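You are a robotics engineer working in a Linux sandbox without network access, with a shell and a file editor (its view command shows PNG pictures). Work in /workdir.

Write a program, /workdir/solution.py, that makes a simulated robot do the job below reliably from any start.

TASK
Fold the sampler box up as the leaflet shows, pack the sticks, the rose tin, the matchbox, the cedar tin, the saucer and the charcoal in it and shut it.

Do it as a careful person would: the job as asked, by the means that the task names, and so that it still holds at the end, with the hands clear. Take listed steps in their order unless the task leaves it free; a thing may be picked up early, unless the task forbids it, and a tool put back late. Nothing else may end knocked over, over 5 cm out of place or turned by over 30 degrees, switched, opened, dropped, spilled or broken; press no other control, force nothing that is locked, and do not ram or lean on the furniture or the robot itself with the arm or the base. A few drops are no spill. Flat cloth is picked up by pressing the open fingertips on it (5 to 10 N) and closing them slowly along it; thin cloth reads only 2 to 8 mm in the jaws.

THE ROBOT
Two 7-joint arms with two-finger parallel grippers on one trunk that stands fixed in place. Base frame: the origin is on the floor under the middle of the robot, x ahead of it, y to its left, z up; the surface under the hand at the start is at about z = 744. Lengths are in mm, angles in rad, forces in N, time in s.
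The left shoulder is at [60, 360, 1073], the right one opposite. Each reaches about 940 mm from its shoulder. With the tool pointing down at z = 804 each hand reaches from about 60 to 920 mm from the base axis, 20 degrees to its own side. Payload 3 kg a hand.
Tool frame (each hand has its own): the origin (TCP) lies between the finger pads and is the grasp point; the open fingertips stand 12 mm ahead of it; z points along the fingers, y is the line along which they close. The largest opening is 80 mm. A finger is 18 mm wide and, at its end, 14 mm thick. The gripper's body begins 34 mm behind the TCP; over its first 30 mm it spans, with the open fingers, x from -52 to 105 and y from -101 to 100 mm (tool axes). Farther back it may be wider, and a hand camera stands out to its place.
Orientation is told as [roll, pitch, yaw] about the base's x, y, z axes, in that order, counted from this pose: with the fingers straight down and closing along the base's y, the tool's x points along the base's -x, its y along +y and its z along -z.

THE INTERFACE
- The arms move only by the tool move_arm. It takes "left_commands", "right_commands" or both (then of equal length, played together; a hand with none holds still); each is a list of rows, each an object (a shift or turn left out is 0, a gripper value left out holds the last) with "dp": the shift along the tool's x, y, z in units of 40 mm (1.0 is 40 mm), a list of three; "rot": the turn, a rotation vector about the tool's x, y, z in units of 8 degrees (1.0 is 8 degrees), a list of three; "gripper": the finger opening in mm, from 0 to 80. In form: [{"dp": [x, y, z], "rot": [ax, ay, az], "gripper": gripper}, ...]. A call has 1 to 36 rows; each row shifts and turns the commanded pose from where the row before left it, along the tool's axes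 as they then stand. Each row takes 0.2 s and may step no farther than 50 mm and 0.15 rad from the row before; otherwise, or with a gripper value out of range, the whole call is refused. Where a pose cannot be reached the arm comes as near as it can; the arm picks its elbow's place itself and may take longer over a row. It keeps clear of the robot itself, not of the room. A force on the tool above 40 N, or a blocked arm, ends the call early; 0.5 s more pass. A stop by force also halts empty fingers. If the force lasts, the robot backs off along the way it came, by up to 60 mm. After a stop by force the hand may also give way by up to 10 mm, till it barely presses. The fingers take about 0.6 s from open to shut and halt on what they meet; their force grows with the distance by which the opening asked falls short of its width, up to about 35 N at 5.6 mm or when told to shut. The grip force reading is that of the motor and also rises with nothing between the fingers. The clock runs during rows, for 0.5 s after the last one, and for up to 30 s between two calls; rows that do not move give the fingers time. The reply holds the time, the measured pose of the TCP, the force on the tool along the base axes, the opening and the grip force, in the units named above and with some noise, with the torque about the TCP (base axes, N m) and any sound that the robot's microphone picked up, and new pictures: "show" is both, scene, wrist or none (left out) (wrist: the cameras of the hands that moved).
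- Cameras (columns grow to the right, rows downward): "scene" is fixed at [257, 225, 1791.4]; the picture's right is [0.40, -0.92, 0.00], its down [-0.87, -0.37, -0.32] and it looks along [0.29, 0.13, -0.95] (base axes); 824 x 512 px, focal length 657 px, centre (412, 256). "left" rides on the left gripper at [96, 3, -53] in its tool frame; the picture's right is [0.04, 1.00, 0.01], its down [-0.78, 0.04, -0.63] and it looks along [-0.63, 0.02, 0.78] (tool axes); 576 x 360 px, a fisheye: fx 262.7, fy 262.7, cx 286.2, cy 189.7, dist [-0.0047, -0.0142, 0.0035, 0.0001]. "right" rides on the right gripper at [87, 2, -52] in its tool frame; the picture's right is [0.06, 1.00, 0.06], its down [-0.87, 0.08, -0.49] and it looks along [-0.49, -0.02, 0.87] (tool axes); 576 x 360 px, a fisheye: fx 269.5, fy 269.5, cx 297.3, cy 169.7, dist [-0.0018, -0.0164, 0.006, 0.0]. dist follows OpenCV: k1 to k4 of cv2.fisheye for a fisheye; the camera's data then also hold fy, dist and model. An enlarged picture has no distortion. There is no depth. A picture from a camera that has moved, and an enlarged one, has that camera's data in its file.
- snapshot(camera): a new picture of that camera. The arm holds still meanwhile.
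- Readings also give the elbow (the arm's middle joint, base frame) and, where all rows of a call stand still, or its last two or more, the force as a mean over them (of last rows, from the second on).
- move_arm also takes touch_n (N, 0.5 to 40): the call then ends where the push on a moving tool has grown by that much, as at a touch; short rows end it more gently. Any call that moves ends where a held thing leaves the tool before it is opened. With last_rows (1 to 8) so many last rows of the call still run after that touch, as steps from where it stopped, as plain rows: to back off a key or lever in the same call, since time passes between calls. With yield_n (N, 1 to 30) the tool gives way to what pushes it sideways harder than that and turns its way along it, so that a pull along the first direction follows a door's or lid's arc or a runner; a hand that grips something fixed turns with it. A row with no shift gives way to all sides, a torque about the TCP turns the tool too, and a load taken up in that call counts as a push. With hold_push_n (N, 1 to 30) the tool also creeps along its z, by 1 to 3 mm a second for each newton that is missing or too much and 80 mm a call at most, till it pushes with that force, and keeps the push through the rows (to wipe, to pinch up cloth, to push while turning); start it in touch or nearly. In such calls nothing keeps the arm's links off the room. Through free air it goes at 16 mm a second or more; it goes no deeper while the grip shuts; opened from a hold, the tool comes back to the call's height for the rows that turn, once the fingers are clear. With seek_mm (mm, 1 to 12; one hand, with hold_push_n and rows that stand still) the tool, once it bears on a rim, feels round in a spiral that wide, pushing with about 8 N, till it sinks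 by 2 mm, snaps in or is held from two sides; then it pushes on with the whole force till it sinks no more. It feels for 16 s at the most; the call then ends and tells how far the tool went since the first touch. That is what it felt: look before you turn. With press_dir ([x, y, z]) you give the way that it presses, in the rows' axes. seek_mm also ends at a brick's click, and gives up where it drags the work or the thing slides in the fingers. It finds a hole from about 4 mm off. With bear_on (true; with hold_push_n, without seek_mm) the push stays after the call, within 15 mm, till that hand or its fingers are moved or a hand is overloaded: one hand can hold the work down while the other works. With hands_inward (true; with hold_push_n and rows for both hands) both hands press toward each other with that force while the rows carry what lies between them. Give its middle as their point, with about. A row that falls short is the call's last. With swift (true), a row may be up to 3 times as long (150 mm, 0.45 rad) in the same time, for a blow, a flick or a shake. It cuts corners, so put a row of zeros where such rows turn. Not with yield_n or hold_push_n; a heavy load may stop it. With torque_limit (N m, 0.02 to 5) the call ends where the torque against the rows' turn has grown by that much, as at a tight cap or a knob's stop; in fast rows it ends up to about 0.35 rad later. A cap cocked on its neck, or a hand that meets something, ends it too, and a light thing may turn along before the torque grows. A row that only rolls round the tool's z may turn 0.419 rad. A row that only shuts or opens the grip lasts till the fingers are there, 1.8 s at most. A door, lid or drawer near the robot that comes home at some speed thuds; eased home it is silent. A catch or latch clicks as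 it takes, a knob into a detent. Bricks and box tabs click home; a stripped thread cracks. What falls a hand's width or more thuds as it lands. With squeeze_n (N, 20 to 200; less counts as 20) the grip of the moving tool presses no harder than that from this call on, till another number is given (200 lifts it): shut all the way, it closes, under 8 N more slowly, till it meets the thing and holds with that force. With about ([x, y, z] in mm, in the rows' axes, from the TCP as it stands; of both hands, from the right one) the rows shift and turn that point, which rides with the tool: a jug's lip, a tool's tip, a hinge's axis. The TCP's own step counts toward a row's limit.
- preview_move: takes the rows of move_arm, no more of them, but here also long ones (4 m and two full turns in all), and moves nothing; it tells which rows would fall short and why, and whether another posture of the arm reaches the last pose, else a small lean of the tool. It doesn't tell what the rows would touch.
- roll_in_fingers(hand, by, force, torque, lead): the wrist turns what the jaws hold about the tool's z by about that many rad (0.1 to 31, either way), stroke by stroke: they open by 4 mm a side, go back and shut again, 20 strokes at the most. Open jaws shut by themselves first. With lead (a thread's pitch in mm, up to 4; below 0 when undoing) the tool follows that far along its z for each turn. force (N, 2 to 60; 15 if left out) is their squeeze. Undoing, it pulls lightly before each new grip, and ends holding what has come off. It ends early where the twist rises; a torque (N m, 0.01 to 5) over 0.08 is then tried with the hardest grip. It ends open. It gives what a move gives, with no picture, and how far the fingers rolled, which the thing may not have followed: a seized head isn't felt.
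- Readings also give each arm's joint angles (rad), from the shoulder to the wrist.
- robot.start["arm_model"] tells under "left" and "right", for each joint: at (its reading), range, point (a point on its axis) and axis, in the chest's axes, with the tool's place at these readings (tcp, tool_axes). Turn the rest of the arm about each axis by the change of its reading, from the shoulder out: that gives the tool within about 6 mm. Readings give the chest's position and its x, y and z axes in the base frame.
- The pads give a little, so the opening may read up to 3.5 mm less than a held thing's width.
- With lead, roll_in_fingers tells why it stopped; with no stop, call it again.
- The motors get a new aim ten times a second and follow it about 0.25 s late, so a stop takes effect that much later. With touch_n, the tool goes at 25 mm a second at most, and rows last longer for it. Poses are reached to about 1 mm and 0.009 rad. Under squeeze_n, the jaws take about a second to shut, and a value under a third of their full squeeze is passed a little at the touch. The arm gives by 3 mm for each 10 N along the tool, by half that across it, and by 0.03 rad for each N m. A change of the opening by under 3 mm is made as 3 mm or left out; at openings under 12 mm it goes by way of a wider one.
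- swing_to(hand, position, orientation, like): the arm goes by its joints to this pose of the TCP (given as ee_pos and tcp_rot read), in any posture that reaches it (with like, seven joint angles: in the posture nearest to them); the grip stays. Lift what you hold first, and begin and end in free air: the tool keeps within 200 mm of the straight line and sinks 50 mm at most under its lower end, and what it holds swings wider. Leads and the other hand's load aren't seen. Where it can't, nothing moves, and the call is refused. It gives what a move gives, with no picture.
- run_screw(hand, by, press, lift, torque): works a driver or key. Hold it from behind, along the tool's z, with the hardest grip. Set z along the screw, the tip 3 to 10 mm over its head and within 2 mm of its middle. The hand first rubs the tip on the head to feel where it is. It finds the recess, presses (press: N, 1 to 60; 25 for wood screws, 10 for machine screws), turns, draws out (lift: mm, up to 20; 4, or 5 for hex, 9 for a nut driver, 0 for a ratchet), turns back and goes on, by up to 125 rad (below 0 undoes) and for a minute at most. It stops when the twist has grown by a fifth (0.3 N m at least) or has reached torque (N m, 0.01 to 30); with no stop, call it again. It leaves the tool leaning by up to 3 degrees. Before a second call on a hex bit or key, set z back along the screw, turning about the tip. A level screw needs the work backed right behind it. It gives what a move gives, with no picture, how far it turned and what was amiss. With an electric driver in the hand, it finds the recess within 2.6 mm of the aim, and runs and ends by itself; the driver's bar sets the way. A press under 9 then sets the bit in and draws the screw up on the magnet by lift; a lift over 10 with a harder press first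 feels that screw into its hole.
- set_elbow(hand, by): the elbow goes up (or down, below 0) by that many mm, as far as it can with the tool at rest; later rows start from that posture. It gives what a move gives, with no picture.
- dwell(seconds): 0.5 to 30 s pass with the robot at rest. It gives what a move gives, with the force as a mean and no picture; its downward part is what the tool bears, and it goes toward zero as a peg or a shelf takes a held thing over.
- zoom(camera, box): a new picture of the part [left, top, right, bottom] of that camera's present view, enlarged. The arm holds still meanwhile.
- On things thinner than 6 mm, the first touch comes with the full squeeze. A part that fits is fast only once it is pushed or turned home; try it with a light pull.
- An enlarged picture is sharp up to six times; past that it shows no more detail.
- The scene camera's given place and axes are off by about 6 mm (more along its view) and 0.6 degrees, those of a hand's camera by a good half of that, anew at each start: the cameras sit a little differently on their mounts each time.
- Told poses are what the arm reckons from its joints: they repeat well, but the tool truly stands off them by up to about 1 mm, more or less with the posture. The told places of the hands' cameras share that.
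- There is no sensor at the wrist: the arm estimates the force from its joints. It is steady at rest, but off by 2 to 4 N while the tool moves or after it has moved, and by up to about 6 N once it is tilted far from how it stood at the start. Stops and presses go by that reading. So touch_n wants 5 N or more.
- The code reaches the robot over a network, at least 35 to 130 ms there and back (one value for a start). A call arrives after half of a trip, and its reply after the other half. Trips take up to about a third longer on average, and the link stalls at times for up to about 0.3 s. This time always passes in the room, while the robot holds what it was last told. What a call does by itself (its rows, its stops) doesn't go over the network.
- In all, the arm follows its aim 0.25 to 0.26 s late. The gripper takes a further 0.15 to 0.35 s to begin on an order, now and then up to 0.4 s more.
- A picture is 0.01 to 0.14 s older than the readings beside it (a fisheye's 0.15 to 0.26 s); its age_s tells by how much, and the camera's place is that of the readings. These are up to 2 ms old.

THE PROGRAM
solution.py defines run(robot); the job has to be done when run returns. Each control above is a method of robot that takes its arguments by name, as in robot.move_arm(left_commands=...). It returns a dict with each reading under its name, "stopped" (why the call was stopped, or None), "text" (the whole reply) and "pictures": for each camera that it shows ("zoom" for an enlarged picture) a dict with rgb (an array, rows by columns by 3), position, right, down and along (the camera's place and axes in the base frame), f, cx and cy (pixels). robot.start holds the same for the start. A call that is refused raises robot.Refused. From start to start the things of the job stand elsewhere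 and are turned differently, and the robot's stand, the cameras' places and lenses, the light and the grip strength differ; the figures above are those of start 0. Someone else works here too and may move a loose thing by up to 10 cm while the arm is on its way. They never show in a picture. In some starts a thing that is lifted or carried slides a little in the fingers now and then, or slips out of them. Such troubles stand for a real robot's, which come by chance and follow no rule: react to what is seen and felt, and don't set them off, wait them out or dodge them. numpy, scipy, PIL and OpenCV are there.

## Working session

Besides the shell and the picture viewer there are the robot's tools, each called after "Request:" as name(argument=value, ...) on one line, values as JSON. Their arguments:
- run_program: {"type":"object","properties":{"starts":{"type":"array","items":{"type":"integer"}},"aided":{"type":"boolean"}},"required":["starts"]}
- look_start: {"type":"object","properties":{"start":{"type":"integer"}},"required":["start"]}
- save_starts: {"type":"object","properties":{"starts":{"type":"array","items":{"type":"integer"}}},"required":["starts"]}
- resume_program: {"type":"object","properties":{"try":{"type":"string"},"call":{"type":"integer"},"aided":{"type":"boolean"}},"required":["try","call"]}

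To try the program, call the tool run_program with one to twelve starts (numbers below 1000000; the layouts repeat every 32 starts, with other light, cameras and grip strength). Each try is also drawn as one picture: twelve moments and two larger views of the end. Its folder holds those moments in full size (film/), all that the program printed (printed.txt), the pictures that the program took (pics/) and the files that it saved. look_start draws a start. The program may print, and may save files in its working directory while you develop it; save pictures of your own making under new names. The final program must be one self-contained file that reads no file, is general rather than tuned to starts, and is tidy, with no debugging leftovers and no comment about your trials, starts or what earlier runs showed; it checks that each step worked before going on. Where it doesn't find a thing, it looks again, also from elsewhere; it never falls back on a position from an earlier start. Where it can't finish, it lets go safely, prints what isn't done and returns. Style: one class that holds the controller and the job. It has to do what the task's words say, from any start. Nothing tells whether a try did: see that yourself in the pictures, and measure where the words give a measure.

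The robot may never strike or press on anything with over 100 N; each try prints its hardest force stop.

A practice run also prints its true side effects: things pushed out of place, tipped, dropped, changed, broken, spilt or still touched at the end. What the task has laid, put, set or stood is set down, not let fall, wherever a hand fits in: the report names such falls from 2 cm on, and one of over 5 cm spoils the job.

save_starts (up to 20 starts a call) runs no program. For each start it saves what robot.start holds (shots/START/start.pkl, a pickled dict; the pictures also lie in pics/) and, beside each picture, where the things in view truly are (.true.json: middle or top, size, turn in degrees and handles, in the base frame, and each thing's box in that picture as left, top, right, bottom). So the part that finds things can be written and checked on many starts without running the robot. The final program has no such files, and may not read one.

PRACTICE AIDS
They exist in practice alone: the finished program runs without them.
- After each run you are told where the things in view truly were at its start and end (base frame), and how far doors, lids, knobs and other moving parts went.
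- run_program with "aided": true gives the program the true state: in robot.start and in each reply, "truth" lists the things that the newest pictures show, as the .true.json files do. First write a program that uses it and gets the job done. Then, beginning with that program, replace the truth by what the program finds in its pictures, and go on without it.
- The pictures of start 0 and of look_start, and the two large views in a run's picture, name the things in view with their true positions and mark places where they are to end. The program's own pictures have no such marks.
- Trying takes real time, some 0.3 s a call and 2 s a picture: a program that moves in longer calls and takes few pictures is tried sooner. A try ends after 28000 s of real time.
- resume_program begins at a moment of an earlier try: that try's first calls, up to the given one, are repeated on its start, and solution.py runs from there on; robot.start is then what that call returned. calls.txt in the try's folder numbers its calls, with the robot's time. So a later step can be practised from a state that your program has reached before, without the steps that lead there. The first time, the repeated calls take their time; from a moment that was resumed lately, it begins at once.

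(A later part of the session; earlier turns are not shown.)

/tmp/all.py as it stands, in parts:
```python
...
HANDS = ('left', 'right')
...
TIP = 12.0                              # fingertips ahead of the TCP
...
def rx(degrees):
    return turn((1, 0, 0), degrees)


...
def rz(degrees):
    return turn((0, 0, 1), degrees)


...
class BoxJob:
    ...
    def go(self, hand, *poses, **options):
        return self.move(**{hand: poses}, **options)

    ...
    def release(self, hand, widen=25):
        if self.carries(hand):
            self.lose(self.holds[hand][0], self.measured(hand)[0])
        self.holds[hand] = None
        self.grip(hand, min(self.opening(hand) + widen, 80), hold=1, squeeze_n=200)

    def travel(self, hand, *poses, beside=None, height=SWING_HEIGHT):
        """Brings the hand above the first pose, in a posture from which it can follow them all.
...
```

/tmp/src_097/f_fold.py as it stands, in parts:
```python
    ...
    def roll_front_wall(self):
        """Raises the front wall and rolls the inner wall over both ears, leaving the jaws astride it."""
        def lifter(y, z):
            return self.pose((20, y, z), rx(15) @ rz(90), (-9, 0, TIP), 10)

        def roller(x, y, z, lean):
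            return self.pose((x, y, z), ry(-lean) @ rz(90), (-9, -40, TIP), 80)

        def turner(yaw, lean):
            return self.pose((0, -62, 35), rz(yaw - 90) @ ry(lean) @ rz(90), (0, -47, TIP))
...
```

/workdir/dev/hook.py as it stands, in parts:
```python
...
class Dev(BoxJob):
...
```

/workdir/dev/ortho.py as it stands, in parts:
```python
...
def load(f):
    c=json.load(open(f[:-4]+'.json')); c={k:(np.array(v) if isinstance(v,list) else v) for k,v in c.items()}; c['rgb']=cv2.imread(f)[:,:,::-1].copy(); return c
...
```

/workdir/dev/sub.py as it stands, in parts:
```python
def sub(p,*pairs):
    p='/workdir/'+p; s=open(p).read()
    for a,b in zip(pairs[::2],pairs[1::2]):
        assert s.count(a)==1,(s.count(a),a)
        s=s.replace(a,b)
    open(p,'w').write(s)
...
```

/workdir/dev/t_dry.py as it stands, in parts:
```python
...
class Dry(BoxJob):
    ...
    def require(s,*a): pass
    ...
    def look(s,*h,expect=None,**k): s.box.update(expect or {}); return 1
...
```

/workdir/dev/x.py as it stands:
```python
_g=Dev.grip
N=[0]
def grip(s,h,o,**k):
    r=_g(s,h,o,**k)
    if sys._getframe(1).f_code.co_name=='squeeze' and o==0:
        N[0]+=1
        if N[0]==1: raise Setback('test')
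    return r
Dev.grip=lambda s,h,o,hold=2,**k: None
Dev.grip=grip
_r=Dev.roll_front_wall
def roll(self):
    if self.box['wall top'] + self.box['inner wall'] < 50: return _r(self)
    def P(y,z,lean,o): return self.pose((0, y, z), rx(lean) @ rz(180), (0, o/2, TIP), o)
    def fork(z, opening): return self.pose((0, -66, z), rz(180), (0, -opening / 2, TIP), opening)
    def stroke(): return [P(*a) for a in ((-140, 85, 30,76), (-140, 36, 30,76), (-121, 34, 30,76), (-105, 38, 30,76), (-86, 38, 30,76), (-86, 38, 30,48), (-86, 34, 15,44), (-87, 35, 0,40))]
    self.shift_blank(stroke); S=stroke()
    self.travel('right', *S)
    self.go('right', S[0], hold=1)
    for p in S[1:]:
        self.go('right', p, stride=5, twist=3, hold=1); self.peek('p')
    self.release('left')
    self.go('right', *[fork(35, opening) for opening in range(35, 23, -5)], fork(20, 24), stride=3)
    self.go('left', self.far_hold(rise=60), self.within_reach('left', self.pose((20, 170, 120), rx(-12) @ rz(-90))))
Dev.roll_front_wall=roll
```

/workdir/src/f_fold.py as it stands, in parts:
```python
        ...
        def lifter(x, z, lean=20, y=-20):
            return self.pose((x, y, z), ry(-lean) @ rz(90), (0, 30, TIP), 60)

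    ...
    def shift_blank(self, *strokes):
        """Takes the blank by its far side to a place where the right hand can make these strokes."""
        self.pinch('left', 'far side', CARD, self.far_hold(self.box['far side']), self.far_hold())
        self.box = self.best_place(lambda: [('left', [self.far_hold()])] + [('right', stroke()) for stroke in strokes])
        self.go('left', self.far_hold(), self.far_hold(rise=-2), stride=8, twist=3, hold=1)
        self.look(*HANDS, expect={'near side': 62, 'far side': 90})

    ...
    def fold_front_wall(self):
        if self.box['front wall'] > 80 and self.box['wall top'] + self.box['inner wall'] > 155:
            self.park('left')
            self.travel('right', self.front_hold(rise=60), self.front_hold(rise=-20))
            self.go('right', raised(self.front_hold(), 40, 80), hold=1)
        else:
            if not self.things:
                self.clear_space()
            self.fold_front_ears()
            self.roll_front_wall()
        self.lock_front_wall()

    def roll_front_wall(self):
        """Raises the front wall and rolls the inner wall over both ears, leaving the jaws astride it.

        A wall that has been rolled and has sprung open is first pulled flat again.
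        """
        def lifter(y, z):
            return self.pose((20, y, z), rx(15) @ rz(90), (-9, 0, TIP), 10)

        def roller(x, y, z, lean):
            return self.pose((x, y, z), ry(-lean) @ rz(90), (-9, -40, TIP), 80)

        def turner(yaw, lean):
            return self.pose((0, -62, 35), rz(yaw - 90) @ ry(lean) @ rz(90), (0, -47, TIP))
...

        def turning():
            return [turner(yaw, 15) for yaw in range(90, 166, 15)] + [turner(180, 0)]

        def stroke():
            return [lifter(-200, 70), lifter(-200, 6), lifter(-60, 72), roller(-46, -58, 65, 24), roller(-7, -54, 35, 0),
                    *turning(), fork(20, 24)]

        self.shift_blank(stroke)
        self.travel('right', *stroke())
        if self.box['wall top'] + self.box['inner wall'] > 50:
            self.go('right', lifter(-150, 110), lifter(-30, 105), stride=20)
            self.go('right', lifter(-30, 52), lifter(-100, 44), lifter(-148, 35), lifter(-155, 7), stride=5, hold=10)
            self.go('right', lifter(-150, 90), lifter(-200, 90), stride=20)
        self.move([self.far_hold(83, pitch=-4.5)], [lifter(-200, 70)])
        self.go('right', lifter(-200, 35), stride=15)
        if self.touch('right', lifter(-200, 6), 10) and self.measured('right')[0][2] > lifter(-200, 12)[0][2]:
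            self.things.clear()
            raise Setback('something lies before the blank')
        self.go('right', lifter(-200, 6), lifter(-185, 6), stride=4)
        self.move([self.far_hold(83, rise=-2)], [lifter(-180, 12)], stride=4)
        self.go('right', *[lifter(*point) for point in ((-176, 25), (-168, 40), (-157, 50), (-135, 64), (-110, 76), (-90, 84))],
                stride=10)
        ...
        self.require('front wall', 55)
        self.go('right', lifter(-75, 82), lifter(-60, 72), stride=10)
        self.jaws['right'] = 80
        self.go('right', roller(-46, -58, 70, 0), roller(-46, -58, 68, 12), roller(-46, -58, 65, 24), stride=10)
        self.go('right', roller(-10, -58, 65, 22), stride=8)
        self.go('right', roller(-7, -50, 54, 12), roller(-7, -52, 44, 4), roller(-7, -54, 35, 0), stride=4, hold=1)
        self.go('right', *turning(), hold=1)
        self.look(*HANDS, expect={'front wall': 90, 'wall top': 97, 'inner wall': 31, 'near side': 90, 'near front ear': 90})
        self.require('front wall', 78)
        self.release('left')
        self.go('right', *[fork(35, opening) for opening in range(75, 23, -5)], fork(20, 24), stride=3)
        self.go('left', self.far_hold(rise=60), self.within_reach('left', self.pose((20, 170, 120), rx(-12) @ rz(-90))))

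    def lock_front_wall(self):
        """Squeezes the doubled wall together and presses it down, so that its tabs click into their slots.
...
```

```bash
cd /workdir && dev/py <<'E'
from sub import *
sub('src/f_fold.py','''        if self.box['wall top'] + self.box['inner wall'] > 50:
            self.go('right', lifter(-150, 110), lifter(-30, 105), stride=20)
            self.go('right', lifter(-30, 52), lifter(-100, 44), lifter(-148, 35), lifter(-155, 7), stride=5, hold=10)
            self.go('right', lifter(-150, 90), lifter(-200, 90), stride=20)
''','','''leaving the jaws astride it.

        A wall that has been rolled and has sprung open is first pulled flat again.
        """''','leaving the jaws astride it."""',
'''        def fork(z, opening):
            return self.pose((0, -66, z), rz(180), (0, -opening / 2, TIP), opening)

        def turning''','        def turning','*turning(), fork(20, 24)]','*turning(), self.wall_fork(20, 24)]',
'''        self.require('front wall', 78)
        self.release('left')
        self.go('right', *[fork(35, opening) for opening in range(75, 23, -5)], fork(20, 24), stride=3)
''','''        self.close_on_wall(75)

    def bring_wall_back(self):
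        """For a rolled wall that has sprung open: one finger stands it up, then the other presses the inner wall down."""
        def stroke():
            return [self.pose((0, y, z), rx(lean) @ rz(180), (0, opening / 2, TIP), opening) for y, z, lean, opening in (
                (-140, 85, 30, 76), (-140, 36, 30, 76), (-121, 34, 30, 76), (-105, 38, 30, 76), (-86, 38, 30, 76),
                (-86, 38, 30, 48), (-86, 34, 15, 44), (-87, 35, 0, 40))]

        self.shift_blank(stroke)
        self.travel('right', *stroke())
        for pose in stroke():
            self.go('right', pose, stride=5, twist=3, hold=1)
        self.look(*HANDS, expect={'front wall': 88, 'wall top': 97, 'inner wall': 20, 'near side': 85, 'near front ear': 90})
        self.close_on_wall(35)

    def close_on_wall(self, opening):
        """Takes the blank over from the left hand by closing the right one's jaws round the rolled wall."""
        self.require('front wall', 75)
        self.release('left')
        self.go('right', *[self.wall_fork(35, width) for width in range(opening, 23, -5)], self.wall_fork(20, 24), stride=3)
''',
'''        if self.box['front wall'] > 80 and self.box['wall top'] + self.box['inner wall'] > 155:
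''','''        rolled = self.box['wall top'] + self.box['inner wall']
        if rolled > 155 and self.box['front wall'] > 80:
''',
'''            self.roll_front_wall()
        self.lock_front_wall()
''','''            if rolled < 50:
                self.roll_front_wall()
            else:
                self.bring_wall_back()
        self.lock_front_wall()

    def wall_fork(self, z, opening):
        return self.pose((0, -66, z), rz(180), (0, -opening / 2, TIP), opening)
''')
E
python3 - <<'E'
s=open('/workdir/dev/x.py').read(); open('/workdir/dev/x.py','w').write(s[:s.index('_r=Dev.roll')])
E
STOP=fold_back_ears X=dev/x.py MF=1 dev/build 097_start339 $(grep '== roll_front' runs/097_start339/log.txt | awk '{print $4}') fold_front_wall; grep '== roll_front' runs/097_start339/log.txt; grep -n "roll\|lock" dev/t_dry.py | cut -c1-200
```

```text
== roll_front_wall MARK 131 247s
```

Request:
resume_program(try="097_start339", call=131, aided=true)

```text
start 339: the program ran to its end; ended at 339 s after 79 calls; force stops 1, the hardest at 45 N; side effects: none; picture: runs/104_start339/film.png
truly, at the start (base frame, mm): sampler box middle [532.0, -71.0, 739.0], turned -15.0 degrees; sticks middle [502.0, -562.0, 748.0], turned -30.0 degrees; sampler box inside top [532.0, -69.0, 741.0], turned -15.0 degrees; rose tin middle [621.0, -539.0, 749.0], turned 9.0 degrees; matchbox middle [434.0, -312.0, 746.0], turned 71.0 degrees; cedar tin middle [674.0, -407.0, 749.0], turned 176.0 degrees; saucer middle [564.0, -415.0, 746.0], turned -179.0 degrees; charcoal middle [598.0, -336.0, 748.0], turned -97.0 degrees; sampler box back wall middle [561.0, 37.0, 739.0], turned to -0.0 degrees (shut 90.0, open 0.0); sampler box right back ear middle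 [668.0, 7.0, 739.0], turned to 0.0 degrees (shut 90.0, open 0.0); box leaflet middle [798.0, -91.0, 870.0], turned -97.0 degrees; sampler box right side middle [639.0, -100.0, 739.0], turned to 0.0 degrees (shut 90.0, open 0.0); sampler box lid middle [589.0, 139.0, 739.0], turned to 0.0 degrees (shut 90.0, open 0.0); sampler box left back ear middle [454.0, 66.0, 739.0], turned to 0.0 degrees (shut 90.0, open 0.0); sampler box left side middle [424.0, -41.0, 739.0], turned to 0.0 degrees (shut 90.0, open 0.0); sampler box right lid wing middle [687.0, 115.0, 739.0], turned to 0.0 degrees (shut 90.0, open 0.0)
truly, at the end (base frame, mm): sampler box middle [473.0, -66.0, 739.0], turned -8.0 degrees; sticks middle [502.0, -562.0, 748.0], turned -30.0 degrees; sampler box inside top [473.0, -64.0, 741.0], turned -8.0 degrees; rose tin middle [621.0, -539.0, 749.0], turned 9.0 degrees; matchbox middle [494.0, -334.0, 746.0], turned 70.0 degrees; cedar tin middle [674.0, -407.0, 749.0], turned 176.0 degrees; saucer middle [564.0, -415.0, 746.0], turned -179.0 degrees; charcoal middle [598.0, -336.0, 748.0], turned -97.0 degrees; sampler box wall top middle [462.0, -149.0, 788.0], turned to 88.5 degrees (shut 90.0, open 0.0); sampler box inner wall middle [463.0, -145.0, 764.0], turned to 90.6 degrees (shut 90.0, open 0.0); sampler box front wall middle [462.0, -152.0, 764.0], turned to 89.4 degrees (shut 90.0, open 0.0); sampler box right front ear middle [519.0, -156.0, 764.0], turned to 89.6 degrees (shut 90.0, open 0.0); sampler box lid middle [502.0, 150.0, 739.0], turned to 0.0 degrees (shut 90.0, open 0.0); sampler box left side middle [387.0, -55.0, 764.0], turned to 89.2 degrees (shut 90.0, open 0.0); sampler box right side middle [559.0, -77.0, 764.0], turned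 to 89.2 degrees (shut 90.0, open 0.0); sampler box right back ear middle [574.0, 32.0, 764.0], turned to -1.1 degrees (shut 90.0, open 0.0)
truly, parts that move: sampler box back wall turns from 90 (shut) to 0 (open) degrees: -0 at the start, -3.1 to 2.9 on the way, -0 at the end; sampler box right back ear turns from 90 (shut) to 0 (open) degrees: 0 at the start, -1.6 to 1.3 on the way, -1.1 at the end; sampler box right side turns from 90 (shut) to 0 (open) degrees: 0 at the start, 0 to 135.9 on the way, 89.2 at the end; sampler box lid turns from 90 (shut) to 0 (open) degrees: 0 at the start, -1.8 to 0.8 on the way, 0 at the end; sampler box left back ear turns from 90 (shut) to 0 (open) degrees: 0 at the start, -0.6 to 0 on the way, -0.6 at the end; sampler box left side turns from 90 (shut) to 0 (open) degrees: 0 at the start, 0 to 133.6 on the way, 89.2 at the end; sampler box right lid wing turns from 90 (shut) to 0 (open) degrees: 0 at the start, 0 to 0.2 on the way, 0.2 at the end; sampler box left lid wing turns from 90 (shut) to 0 (open) degrees: 0 at the start, 0 to 0 on the way, 0 at the end
fold the front wall test
```

```bash
cd /workdir && D=$(ls -d runs/* | tail -1); echo $D; sed -n '/SETBACK/,$p' $D/log.txt | grep -v '^    m' | cut -c1-150 | head -30
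```

```text
runs/104_start339
!! SETBACK test [('fold_front_wall', 1465), ('lock_front_wall', 1550), ('squeeze', 1542)]
  L #161 setback  err[8.7 -5.5 -1.1] y0.1 WT=97(95) IW=33(64) NS=90
  L #172 review:7 0.85 mv[8 2 -0] err[-0.1 -0.8 -1.1] y0.4 FW=48(51) WT=97(55) IW=-6(37) NS=71 NFE=72 NWg=3(0) FS=72? FFE=85
  L #179 shift_blank:5 0.83 mv[-0 0 -0] err[0.1 -0.4 -1.1] y-0.0 FS=90 FFE=85(87)
  L #190 bring_wall_bac:11 0.79 mv[-1 1 -0] err[1.4 -1.2 -1.1] y0.3 FW=84 WT=97(44) IW=17(69) NS=85? NFE=90
  L #199 lock_front_wal:19 0.65 mv[-1 -1 -1] err[0.4 0.1 3.9] y0.3 TILT2 FW=83(90) WT=71 IW=118(108) NS=86(88) FFE=85(90)
  ! #203 ['heard: click, click']
  L #209 lock_front_wal:33 0.92 mv[2 -2 -1] err[0.1 -0.3 -1.1] y0.0 FW=90 WT=90 IW=90 NS=90 FFE=90
== fold_back_ears MARK 210 194s
```

```bash
cd /workdir && python3 - <<'E'
import glob,re,collections
R=[d for d in sorted(glob.glob('runs/*')) if d[5:8] in('082','089','090','093','097')]
print(len(R)); lid=[]; sh=collections.defaultdict(list)
for d in R:
    step=''; o=[]
    for l in open(d+'/log.txt'):
        if l.startswith('=='): step=l.split()[1]
        m=re.match(r'  L #(\d+) (\S+) (\S+) mv\[(\S+) (\S+) (\S+)\]',l)
        if m and max(abs(float(m[4])),abs(float(m[5])))>14: o.append('BOX@%s/%s[%s %s %s]'%(step,m[2],m[4],m[5],m[6]))
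        if m and d[5:8]>='090': sh[m[2].split(':')[0]].append(float(m[3]))
        m=re.match(r'  A #(\d+) \w (\w\w\w).* mv(\d+)',l)
        if m and int(m[3])>14: o.append('%s@%s:%s'%(m[2],step[:9],m[3]))
        if 'not between' in l or 'by its middle' in l or 'finger met' in l: o.append('MISS@'+step)
    if o: print(d[5:],*o)
print({k:(min(v),round(sum(v)/len(v),2)) for k,v in sh.items()})
E
dev/py <<'E'
from load import *
import re
o=[]
for d in sorted(glob.glob('/workdir/runs/09[037]*')):
    m=re.findall(r'L #(\d+) lay_lid_flat',open(d+'/log.txt').read())
    if m: b=pickle.load(open(d+'/look%03d.pkl'%int(m[-1]),'rb'))['box']; o.append('%.0f/%.0f'%(b['back wall'],b['lid']))
print(*o)
E
```

```text
58
082_start0 ros@clear_spa:16
082_start4 ros@pack_rose:20 ros@pack_rose:19 ros@pack_rose:19 ros@pack_rose:20 ros@pack_rose:20 ros@pack_rose:20 ros@pack_rose:19 ros@pack_rose:20 ros@pack_rose:20 ros@pack_rose:20 ros@pack_rose:20 ros@pack_rose:20 ros@pack_rose:20 ros@pack_rose:20 ros@pack_rose:20 ros@pack_rose:20
082_start5 BOX@pack_rose_tin/review:7[3 87 0] BOX@pack_rose_tin/review:7[1 52 1]
089_start0 MISS@pack_sticks MISS@pack_rose_tin
089_start11 MISS@pack_saucer
089_start16 MISS@pack_matchbox sti@pack_matc:18 ros@pack_matc:19 MISS@pack_matchbox
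089_start17 MISS@pack_matchbox sti@pack_matc:16
089_start22 MISS@clear_space
089_start4 MISS@clear_space ros@pack_char:50 MISS@pack_charcoal
090_start20 MISS@pack_sticks MISS@pack_sticks cha@pack_char:16
090_start24 MISS@pack_rose_tin
090_start30 BOX@raise_near_side/review:7[32 5 5] MISS@pack_matchbox
090_start31 BOX@raise_near_side/review:7[36 6 6]
093_start224 MISS@pack_sticks
093_start225 MISS@pack_sticks
093_start227 BOX@shut_lid/review:7[6 -76 0] BOX@shut_lid/review:7[6 -77 -1]
093_start230 MISS@pack_cedar_tin
093_start237 MISS@pack_cedar_tin
093_start238 MISS@pack_matchbox
093_start253 MISS@clear_space
097_start320 MISS@clear_space ros@clear_spa:121
097_start321 BOX@lock_front_wall/review:7[-94 -0 -43] BOX@lock_front_wall/lock_front_wal:18[-8 51 11] BOX@lock_front_wall/lock_front_wal:18[-4 53 -0] BOX@lock_front_wall/lock_front_wal:18[-5 53 -0] BOX@lock_front_wall/review:7[-6 37 -0] BOX@lock_front_wall/lock_front_wal:18[0 31 -0] BOX@lock_front_wall/lock_front_wal:18[-1 20 -1]
{'review': (0.67, 0.89), 'draw_to_edge': (0.75, 0.91), 'raise_near_sid': (0.76, 0.93), 'raise_far_side': (0.67, 0.83), 'shift_blank': (0.64, 0.84), 'fold_front_ear': (0.73, 0.86), 'roll_front_wal': (0.69, 0.89), 'lock_front_wal': (0.43, 0.81), 'shift_tray': (0.58, 0.89), 'fold_back_ears': (0.72, 0.89), 'raise_back_wal': (0.8, 0.92), 'lay_lid_flat': (0.73, 0.92), 'stand_up': (0.81, 0.93), 'set_for_packin': (0.83, 0.9), 'pack': (0.5, 0.83), 'shut_lid': (0.56, 0.79), 'bring_lid_over': (0.59, 0.78)}
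1/6 1/4 2/1 2/4 1/5 3/3 3/3 2/-0 2/3 2/4 1/5 2/4 1/5 2/1 1/5 2/-0 1/4 2/5 2/0 1/5 2/3 1/4 2/4 3/3 2/4 2/4 2/0 2/4 2/4 2/1 2/4 1/4 2/4 2/1
```

```bash
cd /workdir && wc -l src/*.py && cat dev/build
```

```text
t_dry.py: env FROM='pack the sticks' TO='shut the lid' (states cached in /tmp/dry), V=1 verbose (BIG output). Added keep_off_wall guard (set_elbow), askew grasps, park off wall.
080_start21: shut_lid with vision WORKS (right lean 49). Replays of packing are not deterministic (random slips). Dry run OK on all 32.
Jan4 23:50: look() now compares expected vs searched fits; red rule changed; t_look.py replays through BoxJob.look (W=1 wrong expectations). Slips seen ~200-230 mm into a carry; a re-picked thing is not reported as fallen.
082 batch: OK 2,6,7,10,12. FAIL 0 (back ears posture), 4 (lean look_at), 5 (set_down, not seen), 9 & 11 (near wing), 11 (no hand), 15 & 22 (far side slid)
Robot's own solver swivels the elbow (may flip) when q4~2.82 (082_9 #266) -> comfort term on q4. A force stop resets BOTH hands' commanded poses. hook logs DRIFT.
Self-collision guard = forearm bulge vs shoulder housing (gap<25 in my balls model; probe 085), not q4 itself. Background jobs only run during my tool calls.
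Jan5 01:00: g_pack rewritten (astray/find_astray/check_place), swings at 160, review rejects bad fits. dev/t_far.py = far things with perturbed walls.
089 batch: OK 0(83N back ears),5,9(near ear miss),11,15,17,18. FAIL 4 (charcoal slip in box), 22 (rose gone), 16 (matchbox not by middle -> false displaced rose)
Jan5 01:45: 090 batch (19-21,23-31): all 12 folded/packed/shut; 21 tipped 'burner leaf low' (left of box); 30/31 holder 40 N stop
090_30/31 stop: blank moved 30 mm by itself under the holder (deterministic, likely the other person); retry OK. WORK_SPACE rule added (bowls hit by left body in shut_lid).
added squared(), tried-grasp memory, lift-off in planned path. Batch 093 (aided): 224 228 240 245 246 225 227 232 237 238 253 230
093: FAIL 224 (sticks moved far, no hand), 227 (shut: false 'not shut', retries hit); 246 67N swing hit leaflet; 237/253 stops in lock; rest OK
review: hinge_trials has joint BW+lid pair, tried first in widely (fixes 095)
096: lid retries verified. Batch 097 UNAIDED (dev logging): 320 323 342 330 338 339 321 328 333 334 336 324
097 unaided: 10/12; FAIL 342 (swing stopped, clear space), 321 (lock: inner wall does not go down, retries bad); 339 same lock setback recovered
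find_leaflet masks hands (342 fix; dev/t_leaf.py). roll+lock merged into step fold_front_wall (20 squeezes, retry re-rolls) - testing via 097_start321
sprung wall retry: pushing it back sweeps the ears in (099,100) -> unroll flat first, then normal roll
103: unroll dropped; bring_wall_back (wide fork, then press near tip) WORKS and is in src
   219 src/a_model.py
   287 src/b_vision.py
   152 src/c_arm.py
   230 src/d_things.py
   371 src/e_job.py
   418 src/f_fold.py
   397 src/g_pack.py
    64 src/h_main.py
  2138 total
#!/bin/bash
# build [final] | build [TRY CALL [NEXTSTEP]] ; env STOP=step, X=extra.py
cd /workdir
if [ "$1" = final ]; then cat src/*.py > solution.py; else cat src/*.py dev/hook.py $X > solution.py
[ -n "$MF" ] && echo "MAXFAIL=$MF" >> solution.py
[ -n "$STOP" ] && echo "STOP='$STOP'" >> solution.py
[ -n "$2" ] && python3 -c "
import pickle
s=pickle.loads(pickle.load(open('runs/$1/states.pkl','rb'))[$2])
if '$3': s['next']='$3'
print('STATE=',repr(pickle.dumps(s)))" >> solution.py; fi
python3 -m py_compile solution.py
```

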